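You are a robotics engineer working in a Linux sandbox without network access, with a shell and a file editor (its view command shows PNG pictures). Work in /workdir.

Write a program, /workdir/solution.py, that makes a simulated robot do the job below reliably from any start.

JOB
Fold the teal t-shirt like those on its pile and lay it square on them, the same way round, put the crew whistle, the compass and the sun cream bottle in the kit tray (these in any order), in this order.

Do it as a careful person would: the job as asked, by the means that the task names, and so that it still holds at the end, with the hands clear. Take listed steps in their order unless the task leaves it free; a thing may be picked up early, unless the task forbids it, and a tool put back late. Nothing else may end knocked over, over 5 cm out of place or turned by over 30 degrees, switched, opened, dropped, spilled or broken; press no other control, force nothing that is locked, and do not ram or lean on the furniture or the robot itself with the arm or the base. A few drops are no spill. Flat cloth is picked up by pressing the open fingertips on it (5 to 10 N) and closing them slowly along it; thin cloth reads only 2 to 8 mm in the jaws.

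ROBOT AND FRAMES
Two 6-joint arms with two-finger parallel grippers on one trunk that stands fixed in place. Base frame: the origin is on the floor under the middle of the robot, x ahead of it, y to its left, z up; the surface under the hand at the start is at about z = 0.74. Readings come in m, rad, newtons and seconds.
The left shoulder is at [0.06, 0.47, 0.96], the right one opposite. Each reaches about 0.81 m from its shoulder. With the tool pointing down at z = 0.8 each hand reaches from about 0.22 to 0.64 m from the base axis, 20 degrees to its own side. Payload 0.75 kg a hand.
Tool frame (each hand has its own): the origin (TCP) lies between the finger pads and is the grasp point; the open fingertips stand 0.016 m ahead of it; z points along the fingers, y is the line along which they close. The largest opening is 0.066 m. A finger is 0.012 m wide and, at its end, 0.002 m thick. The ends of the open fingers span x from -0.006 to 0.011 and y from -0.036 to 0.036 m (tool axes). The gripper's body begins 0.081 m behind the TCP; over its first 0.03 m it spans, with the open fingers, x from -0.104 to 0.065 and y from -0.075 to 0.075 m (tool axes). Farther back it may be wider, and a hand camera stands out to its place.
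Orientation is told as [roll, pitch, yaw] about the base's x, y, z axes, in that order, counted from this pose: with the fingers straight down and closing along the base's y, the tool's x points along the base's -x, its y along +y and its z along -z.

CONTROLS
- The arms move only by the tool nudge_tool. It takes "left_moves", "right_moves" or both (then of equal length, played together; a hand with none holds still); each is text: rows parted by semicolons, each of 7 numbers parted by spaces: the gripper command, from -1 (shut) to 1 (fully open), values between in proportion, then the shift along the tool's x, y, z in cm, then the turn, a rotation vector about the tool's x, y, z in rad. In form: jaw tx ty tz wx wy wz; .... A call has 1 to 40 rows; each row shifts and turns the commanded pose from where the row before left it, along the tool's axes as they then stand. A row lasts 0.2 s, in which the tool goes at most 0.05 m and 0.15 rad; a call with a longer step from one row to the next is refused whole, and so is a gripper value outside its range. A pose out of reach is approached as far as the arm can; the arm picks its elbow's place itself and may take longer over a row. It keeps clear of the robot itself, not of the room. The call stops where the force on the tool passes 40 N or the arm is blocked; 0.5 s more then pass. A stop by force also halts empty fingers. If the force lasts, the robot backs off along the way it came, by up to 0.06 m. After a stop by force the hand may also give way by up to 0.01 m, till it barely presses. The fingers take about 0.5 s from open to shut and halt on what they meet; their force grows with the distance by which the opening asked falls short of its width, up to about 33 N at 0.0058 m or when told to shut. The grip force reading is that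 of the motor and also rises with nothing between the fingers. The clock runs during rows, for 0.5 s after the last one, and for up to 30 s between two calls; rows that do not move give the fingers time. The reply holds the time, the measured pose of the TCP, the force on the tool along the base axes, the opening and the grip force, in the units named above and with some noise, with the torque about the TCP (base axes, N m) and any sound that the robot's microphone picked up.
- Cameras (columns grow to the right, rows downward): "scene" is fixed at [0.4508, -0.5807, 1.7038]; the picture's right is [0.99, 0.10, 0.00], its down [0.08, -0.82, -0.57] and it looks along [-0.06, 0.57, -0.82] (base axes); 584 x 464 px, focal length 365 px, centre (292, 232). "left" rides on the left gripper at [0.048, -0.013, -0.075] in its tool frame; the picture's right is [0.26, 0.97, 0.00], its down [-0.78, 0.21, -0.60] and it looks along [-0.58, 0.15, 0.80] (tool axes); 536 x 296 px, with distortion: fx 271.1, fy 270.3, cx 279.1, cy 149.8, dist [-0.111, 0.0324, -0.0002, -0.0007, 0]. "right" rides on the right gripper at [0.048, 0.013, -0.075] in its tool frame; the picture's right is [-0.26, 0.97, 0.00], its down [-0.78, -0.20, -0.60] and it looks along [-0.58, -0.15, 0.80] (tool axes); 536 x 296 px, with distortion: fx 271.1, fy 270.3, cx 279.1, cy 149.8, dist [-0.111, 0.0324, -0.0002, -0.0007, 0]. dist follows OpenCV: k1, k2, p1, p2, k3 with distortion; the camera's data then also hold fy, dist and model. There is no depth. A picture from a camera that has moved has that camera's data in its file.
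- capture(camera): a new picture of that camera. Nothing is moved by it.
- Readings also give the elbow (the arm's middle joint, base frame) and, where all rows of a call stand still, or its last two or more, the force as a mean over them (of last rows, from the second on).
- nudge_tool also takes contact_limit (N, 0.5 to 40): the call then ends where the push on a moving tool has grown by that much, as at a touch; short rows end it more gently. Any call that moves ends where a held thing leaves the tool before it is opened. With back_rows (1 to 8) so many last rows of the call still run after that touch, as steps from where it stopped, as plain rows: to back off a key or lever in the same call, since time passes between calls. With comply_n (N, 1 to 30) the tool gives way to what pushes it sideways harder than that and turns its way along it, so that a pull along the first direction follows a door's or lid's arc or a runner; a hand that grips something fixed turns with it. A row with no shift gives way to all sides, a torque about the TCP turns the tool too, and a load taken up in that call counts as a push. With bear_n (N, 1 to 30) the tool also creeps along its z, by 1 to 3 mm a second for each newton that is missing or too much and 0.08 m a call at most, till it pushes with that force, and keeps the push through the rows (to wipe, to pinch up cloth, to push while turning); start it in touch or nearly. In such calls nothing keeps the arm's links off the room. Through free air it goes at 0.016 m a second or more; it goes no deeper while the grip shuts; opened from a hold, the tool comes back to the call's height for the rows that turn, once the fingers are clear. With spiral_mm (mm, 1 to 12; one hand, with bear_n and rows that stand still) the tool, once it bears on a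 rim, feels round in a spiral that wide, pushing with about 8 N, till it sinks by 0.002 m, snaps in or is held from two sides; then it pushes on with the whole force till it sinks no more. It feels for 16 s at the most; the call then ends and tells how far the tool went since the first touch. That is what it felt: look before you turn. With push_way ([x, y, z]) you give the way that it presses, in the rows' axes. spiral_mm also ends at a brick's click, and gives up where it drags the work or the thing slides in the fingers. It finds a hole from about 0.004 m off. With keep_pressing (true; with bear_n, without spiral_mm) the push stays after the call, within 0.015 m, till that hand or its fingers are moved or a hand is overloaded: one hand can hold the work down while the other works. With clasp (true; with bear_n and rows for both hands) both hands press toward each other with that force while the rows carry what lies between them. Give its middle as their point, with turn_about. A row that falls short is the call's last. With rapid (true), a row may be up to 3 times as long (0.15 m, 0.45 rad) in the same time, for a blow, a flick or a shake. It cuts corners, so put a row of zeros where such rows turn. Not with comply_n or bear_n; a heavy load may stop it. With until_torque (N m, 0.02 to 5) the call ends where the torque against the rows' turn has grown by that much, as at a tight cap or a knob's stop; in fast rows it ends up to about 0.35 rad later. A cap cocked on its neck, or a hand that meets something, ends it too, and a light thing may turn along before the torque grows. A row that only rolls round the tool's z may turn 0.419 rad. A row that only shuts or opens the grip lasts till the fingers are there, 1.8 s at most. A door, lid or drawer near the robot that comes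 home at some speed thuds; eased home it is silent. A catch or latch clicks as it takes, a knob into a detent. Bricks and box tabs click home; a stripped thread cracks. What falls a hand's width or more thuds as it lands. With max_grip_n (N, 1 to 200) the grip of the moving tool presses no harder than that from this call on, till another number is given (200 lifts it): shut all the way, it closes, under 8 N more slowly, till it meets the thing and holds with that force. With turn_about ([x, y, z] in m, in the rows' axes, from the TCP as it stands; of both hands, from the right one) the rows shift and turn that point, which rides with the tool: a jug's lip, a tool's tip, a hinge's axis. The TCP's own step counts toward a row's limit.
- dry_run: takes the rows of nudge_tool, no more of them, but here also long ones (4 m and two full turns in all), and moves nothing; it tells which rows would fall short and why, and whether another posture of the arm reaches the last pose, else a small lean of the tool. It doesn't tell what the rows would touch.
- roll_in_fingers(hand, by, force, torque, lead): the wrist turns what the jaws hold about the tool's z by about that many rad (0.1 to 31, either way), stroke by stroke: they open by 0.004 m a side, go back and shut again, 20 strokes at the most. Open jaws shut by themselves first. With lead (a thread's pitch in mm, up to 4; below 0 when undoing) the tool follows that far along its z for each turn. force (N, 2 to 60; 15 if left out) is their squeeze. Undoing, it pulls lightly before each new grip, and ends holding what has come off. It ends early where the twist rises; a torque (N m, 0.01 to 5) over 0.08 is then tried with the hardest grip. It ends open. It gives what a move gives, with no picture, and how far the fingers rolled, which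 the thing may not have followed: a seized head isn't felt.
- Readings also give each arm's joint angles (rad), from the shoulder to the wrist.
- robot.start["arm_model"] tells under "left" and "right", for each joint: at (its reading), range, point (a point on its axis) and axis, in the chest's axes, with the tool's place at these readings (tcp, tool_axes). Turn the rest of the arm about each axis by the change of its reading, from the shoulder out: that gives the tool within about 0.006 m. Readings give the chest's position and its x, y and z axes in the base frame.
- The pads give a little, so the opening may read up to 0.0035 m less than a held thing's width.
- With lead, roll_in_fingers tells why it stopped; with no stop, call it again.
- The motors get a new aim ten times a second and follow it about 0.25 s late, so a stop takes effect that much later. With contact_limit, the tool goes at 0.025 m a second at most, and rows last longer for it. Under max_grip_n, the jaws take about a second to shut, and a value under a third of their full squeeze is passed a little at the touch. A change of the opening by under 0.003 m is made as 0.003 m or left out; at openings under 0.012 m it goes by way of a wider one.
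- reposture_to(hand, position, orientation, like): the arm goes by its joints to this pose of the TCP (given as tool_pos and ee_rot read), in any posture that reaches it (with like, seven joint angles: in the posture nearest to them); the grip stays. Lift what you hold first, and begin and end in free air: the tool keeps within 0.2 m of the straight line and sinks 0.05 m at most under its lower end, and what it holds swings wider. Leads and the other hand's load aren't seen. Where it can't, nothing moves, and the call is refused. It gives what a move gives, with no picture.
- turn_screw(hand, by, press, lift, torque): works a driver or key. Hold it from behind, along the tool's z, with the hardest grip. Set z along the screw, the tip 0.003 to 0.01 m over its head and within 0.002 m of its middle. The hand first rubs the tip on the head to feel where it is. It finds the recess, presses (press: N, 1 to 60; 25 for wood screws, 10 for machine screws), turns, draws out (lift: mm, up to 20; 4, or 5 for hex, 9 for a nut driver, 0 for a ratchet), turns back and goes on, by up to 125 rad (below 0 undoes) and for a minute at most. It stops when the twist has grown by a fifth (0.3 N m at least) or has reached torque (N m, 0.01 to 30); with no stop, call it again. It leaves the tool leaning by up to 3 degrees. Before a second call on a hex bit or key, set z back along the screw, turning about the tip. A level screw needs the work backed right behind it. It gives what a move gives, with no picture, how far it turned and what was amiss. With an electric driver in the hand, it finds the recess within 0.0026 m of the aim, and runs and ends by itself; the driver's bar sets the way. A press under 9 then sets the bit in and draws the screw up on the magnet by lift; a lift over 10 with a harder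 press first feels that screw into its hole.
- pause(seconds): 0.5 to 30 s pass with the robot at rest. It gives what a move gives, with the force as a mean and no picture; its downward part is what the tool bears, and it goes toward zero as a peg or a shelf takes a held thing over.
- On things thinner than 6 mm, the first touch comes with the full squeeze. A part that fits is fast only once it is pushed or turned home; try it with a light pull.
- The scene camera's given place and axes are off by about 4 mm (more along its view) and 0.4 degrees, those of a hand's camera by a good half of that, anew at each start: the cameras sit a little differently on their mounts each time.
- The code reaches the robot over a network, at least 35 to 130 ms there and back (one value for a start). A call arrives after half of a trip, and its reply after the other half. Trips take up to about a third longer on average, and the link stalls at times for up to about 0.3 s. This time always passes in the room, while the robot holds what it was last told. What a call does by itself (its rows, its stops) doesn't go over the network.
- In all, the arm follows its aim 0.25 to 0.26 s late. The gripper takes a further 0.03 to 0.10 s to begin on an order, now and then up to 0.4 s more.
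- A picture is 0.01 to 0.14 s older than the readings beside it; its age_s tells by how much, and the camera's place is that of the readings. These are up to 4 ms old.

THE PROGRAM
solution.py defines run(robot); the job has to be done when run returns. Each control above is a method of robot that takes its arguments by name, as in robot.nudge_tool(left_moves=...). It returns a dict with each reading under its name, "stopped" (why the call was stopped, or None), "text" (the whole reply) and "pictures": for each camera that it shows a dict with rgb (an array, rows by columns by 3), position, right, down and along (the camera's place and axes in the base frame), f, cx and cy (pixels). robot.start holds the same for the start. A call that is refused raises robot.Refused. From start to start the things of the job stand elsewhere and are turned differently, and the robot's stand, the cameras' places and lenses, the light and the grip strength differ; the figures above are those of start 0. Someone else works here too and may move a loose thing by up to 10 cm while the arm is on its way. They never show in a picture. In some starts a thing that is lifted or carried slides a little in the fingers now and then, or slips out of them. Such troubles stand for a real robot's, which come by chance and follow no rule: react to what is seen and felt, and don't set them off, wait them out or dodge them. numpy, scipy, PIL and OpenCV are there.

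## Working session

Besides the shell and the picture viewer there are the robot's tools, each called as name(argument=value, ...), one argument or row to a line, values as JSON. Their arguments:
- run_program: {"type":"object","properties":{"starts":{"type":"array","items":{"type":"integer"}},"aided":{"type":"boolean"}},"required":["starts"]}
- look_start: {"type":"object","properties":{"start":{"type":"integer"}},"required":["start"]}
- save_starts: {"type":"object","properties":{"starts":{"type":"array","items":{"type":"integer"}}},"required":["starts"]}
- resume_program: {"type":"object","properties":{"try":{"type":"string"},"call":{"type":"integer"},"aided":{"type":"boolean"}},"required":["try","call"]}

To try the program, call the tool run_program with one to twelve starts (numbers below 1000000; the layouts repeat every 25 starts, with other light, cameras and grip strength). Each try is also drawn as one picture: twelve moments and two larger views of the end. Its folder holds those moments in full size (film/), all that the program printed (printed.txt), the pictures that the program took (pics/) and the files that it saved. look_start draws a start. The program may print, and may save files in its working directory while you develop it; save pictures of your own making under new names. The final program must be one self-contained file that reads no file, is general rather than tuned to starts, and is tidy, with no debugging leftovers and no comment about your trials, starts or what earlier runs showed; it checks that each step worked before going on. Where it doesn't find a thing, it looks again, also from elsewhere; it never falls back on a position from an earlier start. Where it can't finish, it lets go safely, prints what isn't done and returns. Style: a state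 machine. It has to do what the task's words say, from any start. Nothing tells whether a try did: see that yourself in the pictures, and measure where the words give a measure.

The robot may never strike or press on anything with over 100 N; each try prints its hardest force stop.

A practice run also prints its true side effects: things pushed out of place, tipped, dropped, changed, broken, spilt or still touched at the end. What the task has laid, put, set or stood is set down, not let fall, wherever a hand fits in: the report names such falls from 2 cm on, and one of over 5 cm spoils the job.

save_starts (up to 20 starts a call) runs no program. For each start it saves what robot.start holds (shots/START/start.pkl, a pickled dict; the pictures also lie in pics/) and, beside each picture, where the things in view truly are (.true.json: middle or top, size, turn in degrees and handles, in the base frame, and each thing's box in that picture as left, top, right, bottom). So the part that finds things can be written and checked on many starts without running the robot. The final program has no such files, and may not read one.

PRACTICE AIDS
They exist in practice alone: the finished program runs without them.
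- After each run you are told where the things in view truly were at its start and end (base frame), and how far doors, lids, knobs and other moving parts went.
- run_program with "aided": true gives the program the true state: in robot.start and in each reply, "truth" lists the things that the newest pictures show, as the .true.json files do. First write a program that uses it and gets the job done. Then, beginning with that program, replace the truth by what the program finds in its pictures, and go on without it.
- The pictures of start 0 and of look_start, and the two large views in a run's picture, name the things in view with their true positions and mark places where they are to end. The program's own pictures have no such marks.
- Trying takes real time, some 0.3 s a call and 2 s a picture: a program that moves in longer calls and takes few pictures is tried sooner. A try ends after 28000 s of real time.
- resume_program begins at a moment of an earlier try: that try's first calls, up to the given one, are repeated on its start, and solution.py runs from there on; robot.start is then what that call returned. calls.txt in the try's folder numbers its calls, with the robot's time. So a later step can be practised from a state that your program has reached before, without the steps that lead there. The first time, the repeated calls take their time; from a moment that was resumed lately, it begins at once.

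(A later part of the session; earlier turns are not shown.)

View /workdir/dev/t.png

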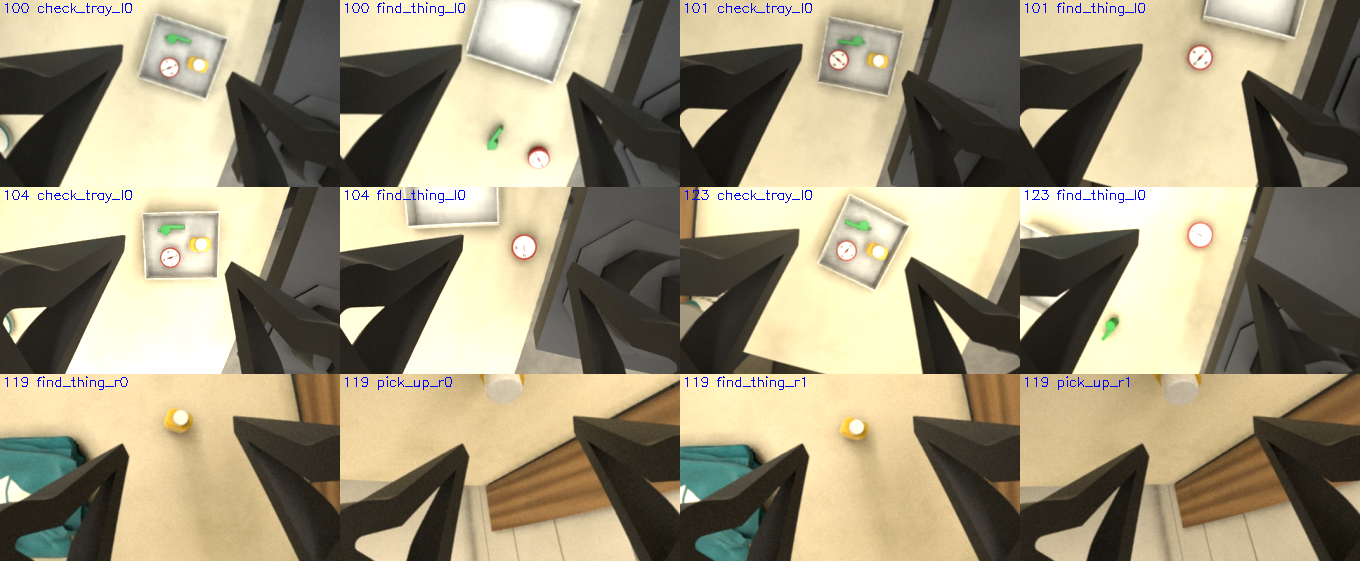

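```bash
cd /workdir && wc -l src/*.py && cat src/a_core.py
```

```text
  397 src/a_core.py
  171 src/b_shirt.py
  197 src/c_cloth.py
  116 src/d_transfer.py
  120 src/e_things.py
  134 src/f_kit.py
  162 src/g_job.py
 1297 total
"""Folds the teal t-shirt onto its pile, then packs the compass, the whistle and the sun cream in the kit tray.

The shirt lies face down with its collar away from the robot. Its outline first serves to calibrate the cameras and
the arms. Its sides are then folded in and its shoulders brought over to the hem, and the packet is swung round on
the table and drawn onto the pile. The small things are found by colour and silhouette; one that the tray's hand
cannot reach is passed on by way of the middle of the table.
"""
import math

import cv2
import numpy as np
from scipy.spatial.transform import Rotation

TABLE = 0.74
FINGERTIP = 0.016                      # fingertips ahead of the TCP
OPEN = 0.066
HANDS = ('left', 'right')
SIDE = {'left': 1, 'right': -1}
DOWN = np.diag([-1.0, 1.0, -1.0])      # the tool's axes with the fingers straight down


class Failed(Exception):
    """A step cannot be done."""


# ---------------------------------------------------------------- geometry

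def turn(vector):
    return cv2.Rodrigues(np.asarray(vector, float))[0]


def turn_of(matrix):
    return Rotation.from_matrix(matrix).as_rotvec()


def heading(angle):
    return np.array([math.cos(angle), math.sin(angle)])


def wrap(angle, period=2 * math.pi):
    return (angle + period / 2) % period - period / 2


def unit(vectors):
    return vectors / (np.linalg.norm(vectors, axis=-1, keepdims=True) + 1e-12)


def tool_axes(yaw, lean):
    return turn([lean[1], -lean[0], 0.0]) @ turn([0.0, 0.0, yaw]) @ DOWN


class Frame:
    """A frame on the table: u runs along its heading, v to the left of that."""

    def __init__(self, origin, angle):
        self.origin, self.angle = np.array(origin, float), float(angle)
        self.u, self.v = heading(angle), heading(angle + math.pi / 2)

    def at(self, u, v):
        return self.origin + u * self.u + v * self.v

    def world(self, points):
        return self.origin + np.asarray(points) @ np.array([self.u, self.v])

    def local(self, points):
        return (np.asarray(points)[..., :2] - self.origin) @ np.array([self.u, self.v]).T

    def moved(self, u=0.0, v=0.0, angle=0.0):
        return Frame(self.at(u, v), self.angle + angle)


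class Pose:
    """A hand's aim: the point between its fingertips, its yaw, where its fingers lean to (rad) and its gap."""

    def __init__(self, xy, z, yaw=0.0, lean=(0.0, 0.0), gap=0.0):
        self.xy, self.z, self.yaw, self.lean, self.gap = np.array(xy, float), z, yaw, np.array(lean, float), gap

    @property
    def point(self):
        return np.r_[self.xy, self.z]

    def but(self, by=(0.0, 0.0), up=0.0, **changes):
        pose = Pose(**{**vars(self), **changes})
        pose.xy += by
        pose.z += up
        return pose

    def toward(self, other, part):
        return Pose(**{name: mine + (vars(other)[name] - mine) * part for name, mine in vars(self).items()})


# ---------------------------------------------------------------- arms

class Arm:
    """One arm's kinematics. It turns poses into rows, allowing for the joints' offsets, friction and sag."""

    JOINTS = [0, 1, 3, 4, 5, 6]

    def __init__(self, name, start):
        model, chest = start['arm_model'][name], np.array(start['chest position'])
        self.name, self.side = name, SIDE[name]
        self.home_angles = np.array(model['at'])[self.JOINTS]
        self.pivots = np.array(model['point'])[self.JOINTS] + chest
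        self.joint_axes = unit(np.array(model['axis'])[self.JOINTS])
        self.home_tcp = np.array(model['tcp']) + chest
        self.home_axes = Rotation.from_matrix(np.array(model['tool_axes']).T).as_matrix()
        self.shoulder = self.pivots[1]
        self.offsets = np.zeros(6)     # true joint angles less their readings
        self.play = np.zeros(6)        # which way each joint last moved, -1 to 1
        self.read(start)
        self.goal = Pose(self.tip[:2], self.tip[2], gap=self.gap if self.gap > 0.012 else 0.0)
        self.stand()

    def read(self, reply):
        self.readings = np.array(reply[self.name + '_joint angles'])[self.JOINTS]
        self.force = np.array(reply.get(self.name + '_mean force', reply[self.name + '_force']))
        self.gap = reply[self.name + '_finger_gap']
        self.told_tcp = np.array(reply[self.name + '_tool_pos'])
        self.told_axes = Rotation.from_euler('xyz', reply[self.name + '_ee_rot']).as_matrix() @ DOWN
        tcp, self.axes, _ = self.forward(self.readings + self.offsets)
        self.tip = tcp + FINGERTIP * self.axes[:, 2]

    def forward(self, angles):
        """The TCP, the tool's axes and the Jacobian."""
        rotation, shift, axes, pivots = np.eye(3), np.zeros(3), [], []
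        for axis, pivot, angle in zip(self.joint_axes, self.pivots, angles - self.home_angles):
            axes.append(rotation @ axis)
            pivots.append(rotation @ pivot + shift)
            step = turn(axis * angle)
            shift, rotation = shift + rotation @ (pivot - step @ pivot), rotation @ step
        tcp, axes = rotation @ self.home_tcp + shift, np.array(axes)
        return tcp, rotation @ self.home_axes, np.vstack([np.cross(axes, tcp - np.array(pivots)).T, axes.T])

    def inverse(self, tcp, axes, angles):
        for _ in range(20):
            at, now, jacobian = self.forward(angles)
            error = np.r_[tcp - at, turn_of(axes @ now.T)]
            if np.abs(error).max() < 2e-5:
                break
            angles = angles + np.linalg.solve(jacobian.T @ jacobian + 1e-5 * np.eye(6), jacobian.T @ error)
        return angles

    def radius(self, xy):
        return float(np.linalg.norm(xy[:2] - self.shoulder[:2]))

    def give(self, xy):
        """How far the hand yields for each newton that it presses down with."""
        return self.radius(xy) ** 2 / 360

    def margins(self, tip, axes):
        """The reach that the arm has to spare, and how far its wrist is from the straight posture where it would flip."""
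        upper, fore, hand = 0.3059, 0.3, 0.2 + FINGERTIP
        wrist = tip - hand * axes[:, 2] - self.shoulder
        span = np.linalg.norm(wrist)
        rise = math.asin(wrist[2] / span)
        raised = math.acos(np.clip((upper ** 2 + span ** 2 - fore ** 2) / (2 * upper * span), -1, 1))
        bend = math.atan2(-axes[2, 2], axes[:2, 2] @ unit(wrist[:2])) + rise - math.asin(upper / fore * min(0.98, math.sin(raised)))
        return min(0.592 - span, 0.1 * (rise + raised - 0.21)), bend - 0.22

    def place(self, pose):
        """The TCP and axes for a pose, with the fingers leant outward or inward as far as the arm needs."""
        outward = unit(pose.xy - self.shoulder[:2])

        def margins(tilt):
            return self.margins(pose.point, tool_axes(pose.yaw, pose.lean + outward * tilt))

        which = int(margins(0.0)[0] >= 0)
        step, bad, good = (0.1, -0.1)[which], 0.0, 0.0
        while margins(good)[which] < 0 and abs(good) < 0.9:
            bad, good = good, good + step
        while abs(good - bad) > 1e-3:
            middle = (bad + good) / 2
            bad, good = (middle, good) if margins(middle)[which] < 0 else (bad, middle)
        axes = tool_axes(pose.yaw, pose.lean + outward * good)
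        return pose.point - FINGERTIP * axes[:, 2], axes

    def friction(self, xy):
        return np.array([0.0032, 0.011 + 0.018 * self.radius(xy), 0.0105, 0.0025, 0.0045, 0.004])

    def command_for(self, xy):
        sag = np.array([0.0, 0.048 * self.radius(xy), 0.008, 0.0, 0.0, 0.0])
        return self.forward(self.angles - self.offsets + self.friction(xy) * self.play - sag)[:2]

    def settle(self):
        """Takes the command to be the one under which the arm would rest where it is."""
        self.angles = self.readings + self.offsets
        self.command = self.command_for(self.tip)

    def stand(self):
        """Makes the present pose the goal, as after a stop."""
        self.play[:] = 0
        self.settle()
        lean = unit(self.axes[:2, 2]) * math.acos(min(1.0, -self.axes[2, 2]))
        level = tool_axes(0.0, lean).T @ self.axes
        yaw = self.goal.yaw + wrap(-math.atan2(level[1, 0], level[0, 0]) - self.goal.yaw)
        self.goal = Pose(self.tip[:2], self.tip[2], yaw, lean, self.goal.gap)

    def steps_to(self, pose, step):
        places = [self.place(self.goal.toward(pose, part)) for part in np.linspace(0, 1, 7)]
        longest = max(max(np.linalg.norm(b[0] - a[0]) / step, np.linalg.norm(turn_of(a[1].T @ b[1])) / 0.13)
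                      for a, b in zip(places, places[1:]))
        return max(1, math.ceil(6 * longest))

    def aim(self, pose):
        angles = self.inverse(*self.place(pose), self.angles)
        self.play = np.clip(self.play + (angles - self.angles) / (0.3 * self.friction(pose.xy)), -1, 1)
        self.angles, self.goal = angles, pose
        return self.command_for(pose.xy)

    def rows_needed(self, command):
        return max(1, math.ceil(max(np.linalg.norm(command[0] - self.command[0]) / 0.0495,
                                    np.linalg.norm(turn_of(self.command[1].T @ command[1])) / 0.149)))

    def rows(self, command, count):
        tcp, axes = self.command
        shift, spin = (command[0] - tcp) / count, turn_of(axes.T @ command[1]) / count
        self.command = command
        jaw = np.clip(2 * self.goal.gap / OPEN - 1, -1, 1)
        return ['%.3f %.4f %.4f %.4f %.5f %.5f %.5f' % (jaw, *(100 * shift @ axes @ turn(spin * i)), *spin)
                for i in range(count)]


# ---------------------------------------------------------------- pictures

class View:
    """A picture and the place of its camera. A hand's camera is placed through the joint readings."""

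    def __init__(self, camera, picture, arm, errors):
        self.camera, self.rgb, self.arm = camera, np.asarray(picture['rgb']), arm
        self.lens = np.array([[picture['f'], 0, picture['cx']],
                              [0, picture.get('fy', picture['f']), picture['cy']], [0, 0, 1.0]])
        self.distortion = np.array(picture.get('dist', np.zeros(5)), float)
        self.mount = np.array(picture['position'])
        self.mount_axes = np.array([picture['right'], picture['down'], picture['along']]).T
        if arm:
            self.readings = arm.readings
            self.mount = arm.told_axes.T @ (self.mount - arm.told_tcp)
            self.mount_axes = arm.told_axes.T @ self.mount_axes
        self.position, self.axes = self.placed(errors)

    def placed(self, errors):
        """The camera's place and axes, given its mount's turn and shift and, on a hand, the joints' offsets."""
        position, axes = self.mount + errors[3:6], turn(errors[:3]) @ self.mount_axes
        if not self.arm:
            return position, axes
        tcp, tool, _ = self.arm.forward(self.readings + errors[6:])
        return tcp + tool @ position, tool @ axes

    def rays(self, pixels):
        """Directions in the camera's own axes."""
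        pixels = np.asarray(pixels, float).reshape(-1, 1, 2) + 0.5
        flat = cv2.undistortPoints(pixels, self.lens, self.distortion).reshape(-1, 2)
        return np.c_[flat, np.ones(len(flat))]

    def on_level(self, pixels, z):
        return meet_level(self.position, self.rays(pixels) @ self.axes.T, z)

    def project(self, points):
        """Pixels; those of points far outside the field of view are put off the picture."""
        seen = (np.asarray(points, float) - self.position) @ self.axes
        depth = np.maximum(seen[..., 2], 1e-4)
        x, y = np.clip(seen[..., 0] / depth, -2, 2), np.clip(seen[..., 1] / depth, -2, 2)
        k1, k2, p1, p2, k3 = self.distortion
        r2 = x * x + y * y
        gain = np.where(r2 < 2.5, 1 + r2 * (k1 + r2 * (k2 + r2 * k3)), 1.0)
        x, y = x * gain + 2 * p1 * x * y + p2 * (r2 + 2 * x * x), y * gain + p1 * (r2 + 2 * y * y) + 2 * p2 * x * y
        return np.stack([x, y], -1) * self.lens.diagonal()[:2] + self.lens[:2, 2] - 0.5

    def sample(self, image, xy, z):
        """The image's values at a grid of places on a level; 0 where they are out of view."""
        pixels = self.project(np.dstack([xy, np.full(xy.shape[:2], z)])).astype(np.float32)
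        return cv2.remap(image, pixels[..., 0], pixels[..., 1], cv2.INTER_LINEAR)


def meet_level(position, rays, z):
    return position[:2] + rays[:, :2] * ((z - position[2]) / np.minimum(rays[:, 2], -1e-3))[:, None]


def grid(frame, u_range, v_range, cell):
    u, v = np.meshgrid(np.arange(*u_range, cell), np.arange(*v_range, cell), indexing='ij')
    return frame.world(np.dstack([u, v]))


def square(size):
    return np.ones((size, size), np.uint8)


# ---------------------------------------------------------------- the robot

class Rig:
    """Moves the hands through poses and takes pictures."""

    def __init__(self, robot):
        self.robot = robot
        self.arms = {hand: Arm(hand, robot.start) for hand in HANDS}
        self.errors = {'scene': np.zeros(6), 'left': np.zeros(12), 'right': np.zeros(12)}
        self.reply = robot.start

    def take(self, reply):
        for arm in self.arms.values():
            arm.read(reply)
        self.reply = reply
        return reply

    def correct(self, errors):
        self.errors = errors
        for hand, arm in self.arms.items():
            arm.offsets = errors[hand][6:]
            arm.read(self.reply)
            arm.settle()
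            arm.goal = arm.goal.but(xy=arm.tip[:2], z=arm.tip[2])

    def look(self, camera):
        picture = self.robot.capture(camera=camera)['pictures'][camera]
        return View(camera, picture, self.arms.get(camera), self.errors[camera])

    def move(self, paths, step=0.04, loaded=False, may_stop=False, **options):
        """Takes each hand through its list of poses, in time with the other. False if it stopped and may."""
        arms = [self.arms[hand] for hand in paths]
        rows = {hand: [] for hand in paths}
        for i in range(max(map(len, paths.values()))):
            legs = [(arm, arm.goal, path[min(i, len(path) - 1)]) for arm, path in zip(arms, paths.values())]
            steps = max(arm.steps_to(end, step) for arm, _, end in legs)
            for j in range(1, steps + 1):
                commands = [arm.aim(begin.toward(end, j / steps)) for arm, begin, end in legs]
                count = max(arm.rows_needed(command) for arm, command in zip(arms, commands))
                for arm, command in zip(arms, commands):
                    rows[arm.name] += arm.rows(command, count)
        stopped = short = None
        for i in range(0, len(rows[arms[0].name]), 40):
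            try:
                reply = self.take(self.robot.nudge_tool(**{hand + '_moves': '; '.join(rows[hand][i:i + 40]) for hand in paths}, **options))
                stopped, short = reply['stopped'], 'out of reach' in reply['text']
            except self.robot.Refused as refusal:
                stopped = str(refusal)
            if stopped or short:
                break
        for arm in arms:
            if stopped or short:
                arm.stand()
            elif not loaded:
                arm.settle()
        if stopped and not may_stop:
            raise Failed('a move was stopped: ' + stopped)
        return not (stopped or short)

    def grip(self, hands, gap):
        """Opens or shuts the fingers, and waits till they are there."""
        for hand in hands:
            self.arms[hand].goal = self.arms[hand].goal.but(gap=gap)
        self.take(self.robot.nudge_tool(**{hand + '_moves': '%.3f 0 0 0 0 0 0' % min(1, 2 * gap / OPEN - 1) for hand in hands}))

    def clears_body(self, hand, pose):
        """Whether the controller would take the hand straight to the pose."""
        arm = self.arms[hand]
        tcp, axes = arm.forward(arm.inverse(*arm.place(pose), arm.angles) - arm.offsets)[:2]
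        row = '%.3f %.3f %.3f %.3f %.4f %.4f %.4f' % (2 * pose.gap / OPEN - 1, *(100 * (tcp - arm.told_tcp) @ arm.told_axes),
                                                      *turn_of(arm.told_axes.T @ axes))
        return 'body' not in self.robot.dry_run(**{hand + '_moves': row})['text']

    def nearer_hand(self, xy):
        return min(HANDS, key=lambda hand: self.arms[hand].radius(xy))

    def look_down(self, hand, xy, z, yaw=None):
        """A picture of a place on the table from a hand's camera at about this height, between the open fingers."""
        arm = self.arms[hand]
        yaw = arm.side * math.pi / 2 if yaw is None else yaw
        camera, sight = np.array([0.048, -0.013 * arm.side, -0.075 - FINGERTIP]), (-0.44, 0.143 * arm.side, 1.0)
        pose = Pose(xy, z - 0.1, yaw, -0.41 * heading(yaw) - 0.13 * arm.side * heading(yaw + math.pi / 2), OPEN)
        for _ in range(8):
            axes = arm.place(pose)[1]
            pose = pose.but(by=0.4 * (xy - meet_level(pose.point + axes @ camera, (axes @ sight)[None], TABLE)[0]))
        self.move({hand: [arm.goal.but(z=max(0.92, arm.goal.z)), pose]})
        return self.look(hand)

    def park(self, hands=HANDS):
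        """Lifts the hands and takes them to their own sides."""
        paths = {}
        for hand in hands:
            goal, parked = self.arms[hand].goal, Pose((0.30, 0.5 * SIDE[hand]), 0.98, gap=0.036)
            if np.linalg.norm(goal.point - parked.point) > 0.01:
                paths[hand] = [goal.but(z=max(0.92, goal.z)), parked]
        if paths:
            self.move(paths)

    def make_room(self, hand):
        """Parks the other hand if it is near the middle of the table."""
        self.park([other for other in HANDS if other != hand and self.arms[other].goal.xy[1] * SIDE[other] < 0.3])

    def let_go_safely(self):
        """Lowers whatever a hand holds till it touches, opens the hand and lifts it."""
        for hand, arm in self.arms.items():
            arm.stand()
            if arm.goal.gap == 0 and arm.gap > 0.001 and arm.tip[2] > TABLE + 0.025:
                self.move({hand: [arm.goal.but(z=TABLE + 0.008)]}, may_stop=True, contact_limit=8)
            self.grip([hand], min(OPEN, max(0.036, arm.gap + 0.012)))
            self.move({hand: [arm.goal.but(z=max(0.92, arm.goal.z))]}, may_stop=True)
```

```bash
cd /workdir && cat src/e_things.py src/f_kit.py src/g_job.py
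```

```text
# ---------------------------------------------------------------- seeing the kit

def oval(half_u, half_v, rounding):
    """A rectangle with rounded corners."""
    angles = np.linspace(0, 2 * math.pi, 20, endpoint=False) + math.pi / 20
    ring = np.c_[np.cos(angles), np.sin(angles)]
    return rounding * ring + np.sign(ring) * (half_u - rounding, half_v - rounding)


class Shape:
    """One way for a thing to rest, as upright prisms round the place where it is gripped; the jaws close along v."""

    def __init__(self, outlines, height, width, grip_height=0.003, period=math.pi):
        self.outlines, self.height, self.width, self.grip_height, self.period = outlines, height, width, grip_height, period

    def silhouette(self, view, frame, corner, size):
        image = np.zeros(size[::-1], np.uint8)
        for outline in self.outlines:
            points = [np.c_[frame.world(outline), np.full(len(outline), z)] for z in (TABLE, TABLE + self.height)]
            pixels = np.round(16 * (view.project(np.vstack(points)) - corner)).astype(np.int32)
            cv2.fillConvexPoly(image, cv2.convexHull(pixels), 1, shift=4)
        return image > 0


class Thing:
    """A rigid thing, known by its hue (degrees; None for grey), its least saturation and its shapes."""

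    def __init__(self, name, hue, saturation, shapes):
        self.name, self.hue, self.saturation, self.shapes = name, hue, saturation, shapes


MOUTHPIECE = rectangle(0.0, 0.039, 0.004)
WHISTLE = Thing('whistle', (85, 150), 0.3, [Shape([oval(0.0115, 0.0115, 0.0115), MOUTHPIECE + (0, side * 0.0075)], 0.019, 0.023,
                                                  period=2 * math.pi) for side in (1, -1)])
COMPASS = Thing('compass', (-20, 21), 0.45, [Shape([oval(0.024, 0.024, 0.024)], 0.018, 0.048, period=0.0)])
BOTTLE = Thing('sun cream bottle', (33, 58), 0.55, [Shape([oval(0.021, 0.014, 0.011)], 0.068, 0.028, grip_height=0.035),
                                                    Shape([oval(0.035, 0.021, 0.005)], 0.026, 0.042)])
TRAY = Thing('kit tray', None, 0.0, [Shape([rectangle(-0.085, 0.085, 0.075)], 0.035, 0.15)])
KIT = (COMPASS, WHISTLE, BOTTLE)


class Sighting:
    """Where a thing is, how it rests, how well that fits the picture and how much of it was in view."""

    def __init__(self, frame, shape, fit, in_view):
        self.frame, self.shape, self.fit, self.in_view = frame, shape, fit, in_view

    @property
    def footprint(self):
        return cv2.convexHull(self.frame.world(np.vstack(self.shape.outlines)).astype(np.float32))

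    def at(self, xy):
        return Sighting(Frame(xy, self.frame.angle), self.shape, self.fit, self.in_view)

    def distance(self, xy):
        return -cv2.pointPolygonTest(self.footprint, tuple(map(float, xy)), True)


def over_table(xy):
    return (xy[..., 0] > 0.185) & (xy[..., 0] < 0.8) & (np.abs(xy[..., 1]) < 0.76)


def colour_masks(view, thing):
    """Masks of the thing's colour over the table, and of the robot, which may hide some of it."""
    hue, saturation, value = cv2.cvtColor(cv2.GaussianBlur(view.rgb, (0, 0), 0.7).astype(np.float32), cv2.COLOR_RGB2HSV).transpose(2, 0, 1)
    pixels = np.dstack(np.meshgrid(*map(np.arange, hue.shape[::-1])))
    inside = over_table(view.on_level(pixels, TABLE + 0.02)).reshape(hue.shape)
    table = inside & (value > 100) & (hue > 25) & (hue < 70) & (saturation > 0.14) & (saturation < 0.45)
    table_saturation, table_value = (np.median(saturation[table]), np.median(value[table])) if table.any() else (0.25, 180)
    robot = (value < 0.42 * table_value) & (saturation < 0.42)
    if thing.hue is None:
        mask = (saturation < 0.68 * table_saturation) & (value > 0.45 * table_value)
    else:
        mask = ((hue - thing.hue[0]) % 360 < thing.hue[1] - thing.hue[0]) & (saturation > thing.saturation) & (value > 0.2 * table_value)
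    mask = cv2.morphologyEx((mask & inside & ~robot).astype(np.uint8), cv2.MORPH_OPEN, square(3 if thing.hue is None else 1))
    return cv2.morphologyEx(mask, cv2.MORPH_CLOSE, square(3)), cv2.dilate(cv2.erode(robot.astype(np.uint8), square(4)), square(7))


def fit_blob(view, thing, rim, robot):
    """The place and shape of the thing whose silhouette covers a blob best."""
    left, top, width, height = cv2.boundingRect(rim)
    margin = max(width, height) // 2 + 4
    corner, size = np.array([left, top]) - margin, (width + 2 * margin, height + 2 * margin)
    visible = cv2.warpAffine(1 - robot, np.c_[np.eye(2), -corner], size) > 0
    blob = (cv2.fillPoly(np.zeros(size[::-1], np.uint8), [rim - corner], 1) > 0) & visible
    best = None

    def middle(mask, shape):
        return view.on_level(np.argwhere(mask).mean(0)[::-1] + corner, TABLE + shape.height / 2)[0]

    for shape in thing.shapes if blob.any() else []:
        aim = middle(blob, shape)
        for angle in np.arange(0, shape.period + 1e-3, math.radians(5)):
            frame = Frame(aim, angle)
            for _ in range(3):
                drawn = shape.silhouette(view, frame, corner, size) & visible
                frame = Frame(frame.origin + aim - middle(drawn, shape), angle) if drawn.any() else frame
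            drawn = shape.silhouette(view, frame, corner, size)
            fit = (drawn & blob).sum() / (drawn & visible | blob).sum()
            if best is None or fit > best.fit:
                best = Sighting(frame, shape, fit, (drawn & visible).sum() / max(1, drawn.sum()))
    return best


def find_thing(view, thing):
    """The best sighting of a thing in a picture, or None."""
    mask, robot = colour_masks(view, thing)
    cloth, sightings = cloth_and_table(view)[0], []
    footprint = sum(cv2.contourArea(outline.astype(np.float32)) for outline in thing.shapes[0].outlines)
    for rim in cv2.findContours(mask, cv2.RETR_EXTERNAL, cv2.CHAIN_APPROX_NONE)[0]:
        rim = rim if len(thing.shapes[0].outlines) > 1 else cv2.convexHull(rim)
        if not 0.3 < cv2.contourArea(view.on_level(rim, TABLE + 0.02).astype(np.float32)) / footprint < 8:
            continue
        around = cv2.polylines(np.zeros_like(mask), [rim], True, 1, 9) > mask
        if cloth[around].mean() < 0.4:
            sightings.append(fit_blob(view, thing, rim, robot))
    least_fit = 0.55 if view.arm else 0.3
    return max((seen for seen in sightings if seen and seen.fit > least_fit), key=lambda seen: seen.fit * seen.in_view, default=None)


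# ---------------------------------------------------------------- handling the kit

TRAY_FLOOR = 0.004
RELAY = np.array([0.40, 0.0])          # where one hand sets a thing down for the other
SEARCH_SPOTS = [np.array(spot) for spot in ((0.36, 0.42), (0.54, 0.42), (0.32, 0.60), (0.52, 0.60), (0.58, -0.30), (0.58, -0.50),
                                            (0.45, 0.15), (0.45, -0.10), (0.36, -0.58), (0.28, 0.20), (0.28, -0.10))]
SLOTS = {COMPASS: (-0.02, -0.03, math.pi / 2), WHISTLE: (-0.022, 0.036, 0.0), BOTTLE: (0.04, 0.0, 0.0)}    # u is toward the robot


class Survey:
    """Where the tray and the things of the kit were last seen."""

    def __init__(self, rig):
        self.rig, self.seen, self.latest = rig, {}, {}

    def note(self, view):
        self.latest = {thing: find_thing(view, thing) for thing in (TRAY,) + KIT}
        for thing, seen in self.latest.items():
            if seen and (thing not in self.seen or view.arm and seen.fit > 0.7 and seen.in_view > 0.9):
                self.seen[thing] = seen
        return self.latest

    def locate(self, thing):
        """Looks at the thing from straight above: where it was last seen, and then all over the table."""
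        if thing not in self.seen:
            self.note(self.rig.look('scene'))
        spots, second_looks = list(SEARCH_SPOTS), 4
        if thing in self.seen:
            last = self.seen[thing].frame.origin
            spots = [last] + sorted(spots, key=lambda spot: np.linalg.norm(spot - last))
        while spots:
            spot = spots.pop(0)
            hand = self.rig.nearer_hand(spot)
            self.rig.make_room(hand)
            seen = self.note(self.rig.look_down(hand, spot, 1.16 if thing is TRAY else 1.08, SIDE[hand] * (1.57, 0.6)[second_looks % 2]))[thing]
            if seen and seen.fit > 0.65 and seen.in_view > 0.9 and np.linalg.norm(seen.frame.origin - spot) < 0.07:
                self.seen[thing] = seen
                return seen
            if seen and second_looks:
                spots.insert(0, seen.frame.origin)
                second_looks -= 1
        self.seen.pop(thing, None)
        raise Failed('the %s is not to be seen' % thing.name)

    def others(self, thing):
        return [seen for other, seen in self.seen.items() if other is not thing]


def inside_tray(seen, tray):
    return (np.abs(tray.frame.local(seen.footprint[:, 0])) < (0.086, 0.076)).all()


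def grip_pose(shape, xy, yaw, tilt, gap):
    """The pose with the pads round a thing that stands on the table, the fingers tilted in the pads' plane."""
    lean = tilt * heading(yaw)
    return Pose(xy + lean * min(FINGERTIP, (shape.height - shape.grip_height) / 2), TABLE + shape.grip_height + 0.011 * abs(tilt), yaw, lean, gap)


def turns_of(angle, period):
    """The yaws within the wrist's range that differ from this one by whole periods."""
    return [yaw for yaw in wrap(angle, period) + period * np.arange(-8, 9) if abs(yaw) < 1.9]


def easiest(rig, hand, poses, cost):
    """The cheapest of the poses that clears the robot; a lean that the arm has to add counts as a cost."""
    arm = rig.arms[hand]

    def total(pose):
        added = np.linalg.norm(turn_of(arm.place(pose)[1] @ tool_axes(pose.yaw, pose.lean).T))
        return cost(pose) + 3 * added + 0.1 * abs(pose.yaw)

    poses = sorted(poses, key=total)
    return next((pose for pose in poses[:30] if pose.xy[0] > 0.33 or rig.clears_body(hand, pose.but(by=(-0.006, 0.0), up=-0.004))), poses[0])


def pick_up(rig, hand, thing, seen, obstacles):
    """Grips the thing after a last look at it. Gives how far the fingers are tilted against the thing."""
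    arm, shape = rig.arms[hand], seen.shape
    gap = min(OPEN, shape.width + 0.024)

    def cost(pose):
        fingers = [Frame(pose.xy, pose.yaw).at(0, side * (gap / 2 + 0.006)) for side in (1, -1)]
        room = min([other.distance(finger) for other in obstacles for finger in fingers] + [0.02])
        return np.linalg.norm(pose.lean) + 40 * (0.02 - room)

    rig.make_room(hand)
    yaws = turns_of(seen.frame.angle, math.pi if shape.period else math.pi / 8)
    pose = easiest(rig, hand, [grip_pose(shape, seen.frame.origin, yaw, tilt, gap) for yaw in yaws for tilt in np.linspace(-0.6, 0.6, 9)], cost)
    over = pose.but(z=TABLE + shape.height + 0.045, gap=OPEN)
    rig.move({hand: [over.but(z=max(0.9, over.z)), over]})
    again = find_thing(rig.look(hand), thing)
    if not again or np.linalg.norm(again.frame.origin - seen.frame.origin) > 0.02:
        raise Failed('the %s is no longer where it was' % thing.name)
    twist = wrap(again.frame.angle - seen.frame.angle, math.pi) if shape.period else 0.0
    pose = pose.but(by=again.frame.origin - seen.frame.origin, yaw=pose.yaw + twist / 2)
    rig.move({hand: [pose.but(z=TABLE + shape.height + 0.012)]})
    rig.move({hand: [pose]}, step=0.015)
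    rig.grip([hand], 0.0)
    if not 0.6 * shape.width < arm.gap < shape.width + 0.012:
        raise Failed('the fingers missed the %s' % thing.name)
    return math.atan2(-arm.axes[2, 0], -arm.axes[2, 2])


def carry(rig, hand, thing, via, end, obstacles):
    """Carries what the hand holds to a pose, low over the table and just over what is in the way, and sets it down."""
    arm, width = rig.arms[hand], rig.arms[hand].gap
    begin = arm.goal
    route = [begin.xy] + via + [end.xy]
    passed = np.vstack([np.linspace(a, b, 20) for a, b in zip(route, route[1:])])
    rise = max([0.02] + [height + 0.011 for near, height in obstacles if min(map(near, passed)) < 0.045])
    path = [begin.but(up=rise)] + [begin.toward(end, 0.6).but(xy=xy, z=begin.z + rise) for xy in via] + [end.but(z=begin.z + rise)]
    for leg, step in ((path, 0.025), ([end.but(up=0.012)], 0.015), ([end], 0.005)):
        rig.move({hand: leg}, step=step)
        if arm.gap < 0.6 * width:
            raise Failed('the %s slipped from the fingers' % thing.name)
    rig.grip([hand], min(OPEN, width + 0.014))
    rig.move({hand: [arm.goal.but(up=0.05, by=-0.05 * arm.goal.lean), arm.goal.but(z=0.92)]}, step=0.02)


def slot_poses(thing, seen, grip_yaw, tilt, tray):
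    """The poses that put the held thing in its place in the tray."""
    frame = min((tray.frame.moved(angle=quarter * math.pi / 2) for quarter in range(4)), key=lambda frame: frame.u[0])
    u, v, angle = SLOTS[thing]
    if thing is BOTTLE and seen.shape is not thing.shapes[0]:
        angle = math.pi / 2
    outline = np.vstack(seen.shape.outlines)
    middle = (outline.min(0) + outline.max(0)) / 2
    poses = []
    for yaw in turns_of(frame.angle + angle, math.pi):
        gripped = Frame(frame.at(u, v), seen.frame.angle + yaw - grip_yaw).at(*-middle)
        poses.append(grip_pose(seen.shape, gripped, yaw, tilt, 0.0).but(up=TRAY_FLOOR))
    return poses


# ---------------------------------------------------------------- the job

class Job:
    """The state machine. Each state does one step, checks it and gives the next state."""

    def __init__(self, robot):
        self.rig = Rig(robot)
        self.survey = Survey(self.rig)
        self.shirt = self.shoulder_views = self.guess = self.packet = self.pile = None
        self.sleeves_out = HANDS
        self.to_pack, self.seen, self.tray = list(KIT), None, None
        self.hand = self.tilt = None
        self.undone = {'shirt': 'the t-shirt is not folded onto its pile'}
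        self.undone.update({thing: 'the %s is not in the kit tray' % thing.name for thing in KIT})

    def run(self):
        retry_from = {self.find_shirt: self.find_shirt, self.fold_sleeves: self.check_sleeves, self.swing: self.check_packet,
                      self.stack: self.check_packet, self.find_thing: self.find_thing, self.pick_up: self.find_thing,
                      self.pass_on: self.find_thing, self.put_in_tray: self.find_thing, self.check_tray: self.check_tray}
        state, visits = self.find_shirt, {}
        while state:
            step = (state, self.to_pack[0] if self.to_pack else None)
            visits[step] = visits.get(step, 0) + 1
            if visits[step] > 8:
                print('Giving up at the step', state.__name__)
                break
            try:
                state = state()
            except Failed as reason:
                print('%s: %s' % (state.__name__, reason))
                self.rig.let_go_safely()
                state = retry_from.get(state)
        self.rig.let_go_safely()
        try:
            self.rig.park()
        except Failed as reason:
            print('park: %s' % reason)
        print('Not done: ' + '; '.join(self.undone.values()) if self.undone else 'The job is done.')

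    def find_shirt(self):
        rig = self.rig
        rig.park()
        scene = rig.look('scene')
        shirt = find_shape(scene, OUTLINE, CLOTH, 0.42, (0.1, -0.7), (0.95, 0.7))
        if shirt:
            shirt = calibrate([scene], shirt)[0]
        else:
            shirt = find_shape(rig.look_down('right', np.array([0.42, 0.0]), 1.22), OUTLINE, CLOTH, 0.42, (0.1, -0.7), (0.95, 0.7))
        if not shirt:
            raise Failed('the flat shirt is not to be seen')
        shirt, errors, fits = calibrate([scene] + calibration_views(rig, shirt), shirt)
        if min(fits['left'], fits['right']) < 0.6:
            raise Failed("the hands' pictures do not fit the shirt's outline")
        rig.correct(errors)
        self.survey.note(scene)
        self.shirt = shirt
        return self.fold_hem

    def fold_hem(self):
        self.shirt = fold_hem_corners(self.rig, self.shirt)
        return self.fold_sleeves

    def fold_sleeves(self):
        fold_sleeves(self.rig, self.shirt, self.sleeves_out)
        return self.check_sleeves

    def check_sleeves(self):
        shirt = self.shirt
        self.shoulder_views = {hand: self.rig.look_down(hand, shirt.at(0.36, SIDE[hand] * 0.09), 1.05, -SIDE[hand] * 0.6) for hand in HANDS}
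        self.sleeves_out = [hand for hand, view in self.shoulder_views.items()
                            if cloth_area(view, shirt, (0.2, 0.42), sorted((SIDE[hand] * 0.14, SIDE[hand] * 0.22))) > 0.003]
        return self.fold_sleeves if self.sleeves_out else self.fold_in_half

    def fold_in_half(self):
        self.guess = fold_in_half(self.rig, self.shirt, self.shoulder_views)
        return self.check_packet

    def check_packet(self):
        self.packet = find_packet(self.rig, self.guess)
        self.guess = self.packet.frame
        self.pile = find_pile(self.rig, self.pile, self.packet.middle.origin[1] - 0.12)
        return self.swing if abs(wrap(self.packet.frame.angle - self.pile.frame.angle)) > 0.45 else self.stack

    def swing(self):
        self.guess = swing_round(self.rig, self.packet, self.pile.frame.angle)
        return self.check_packet

    def stack(self):
        draw_onto(self.rig, self.packet, self.pile)
        return self.check_stack

    def check_stack(self):
        self.packet = find_packet(self.rig, self.pile.frame, PILE_TOP + 0.008)
        corners = self.pile.middle.local(self.packet.frame.world(rectangle(0, self.packet.length, self.packet.width / 2)))
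        if np.abs(np.abs(corners) - (PILE_LENGTH / 2, PILE_WIDTH / 2)).max() < 0.03:
            del self.undone['shirt']
        else:
            self.undone['shirt'] = 'the t-shirt is not square on its pile'
        return self.find_thing

    def find_thing(self):
        thing = self.to_pack[0]
        self.seen = self.survey.locate(thing)
        if self.rig.nearer_hand(self.seen.frame.origin) == self.tray_hand() or self.near_relay():
            self.tray = self.survey.locate(TRAY)
            if inside_tray(self.seen, self.tray):
                return self.next_thing
        return self.pick_up

    def tray_hand(self):
        return self.rig.nearer_hand((self.survey.seen.get(TRAY) or self.survey.locate(TRAY)).frame.origin)

    def near_relay(self):
        return self.rig.arms[self.tray_hand()].radius(self.seen.frame.origin) < 0.64

    def obstacles(self):
        """What a carried thing has to clear: each one's distance from a point, and its height."""
        others = self.survey.others(self.to_pack[0])
        return [(other.distance, other.shape.height) for other in others] + [(self.pile.distance, PILE_TOP + 0.035 - TABLE)]

    def pick_up(self):
        thing = self.to_pack[0]
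        self.hand = self.tray_hand() if self.near_relay() else self.rig.nearer_hand(self.seen.frame.origin)
        self.tilt = pick_up(self.rig, self.hand, thing, self.seen, self.survey.others(thing))
        return self.put_in_tray if self.hand == self.tray_hand() else self.pass_on

    def pass_on(self):
        thing, arm = self.to_pack[0], self.rig.arms[self.hand]
        poses = [grip_pose(self.seen.shape, RELAY, yaw, self.tilt, 0.0) for yaw in turns_of(0.0, math.pi / 8)]
        end = easiest(self.rig, self.hand, poses, lambda pose: 0.1 * abs(pose.yaw - arm.goal.yaw))
        via = np.array([np.clip(arm.goal.xy[0], 0.45, 0.58), arm.side * 0.1])
        carry(self.rig, self.hand, thing, [via], end, self.obstacles())
        self.survey.seen[thing] = self.seen.at(RELAY)
        return self.find_thing

    def put_in_tray(self):
        thing, arm = self.to_pack[0], self.rig.arms[self.hand]
        poses = slot_poses(thing, self.seen, arm.goal.yaw, self.tilt, self.tray)
        end = easiest(self.rig, self.hand, poses, lambda pose: 0.1 * abs(pose.yaw - arm.goal.yaw))
        carry(self.rig, self.hand, thing, [], end, self.obstacles())
        self.survey.seen[thing] = self.seen.at(end.xy)
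        return self.next_thing

    def next_thing(self):
        self.to_pack.pop(0)
        return self.find_thing if self.to_pack else self.check_tray

    def check_tray(self):
        self.tray = self.survey.locate(TRAY)
        for thing in KIT:
            seen = self.survey.latest[thing]
            if not (seen and inside_tray(seen, self.tray)):
                self.to_pack.append(thing)
            else:
                self.undone.pop(thing, None)
        return self.find_thing if self.to_pack else None


def run(robot):
    Job(robot).run()
```

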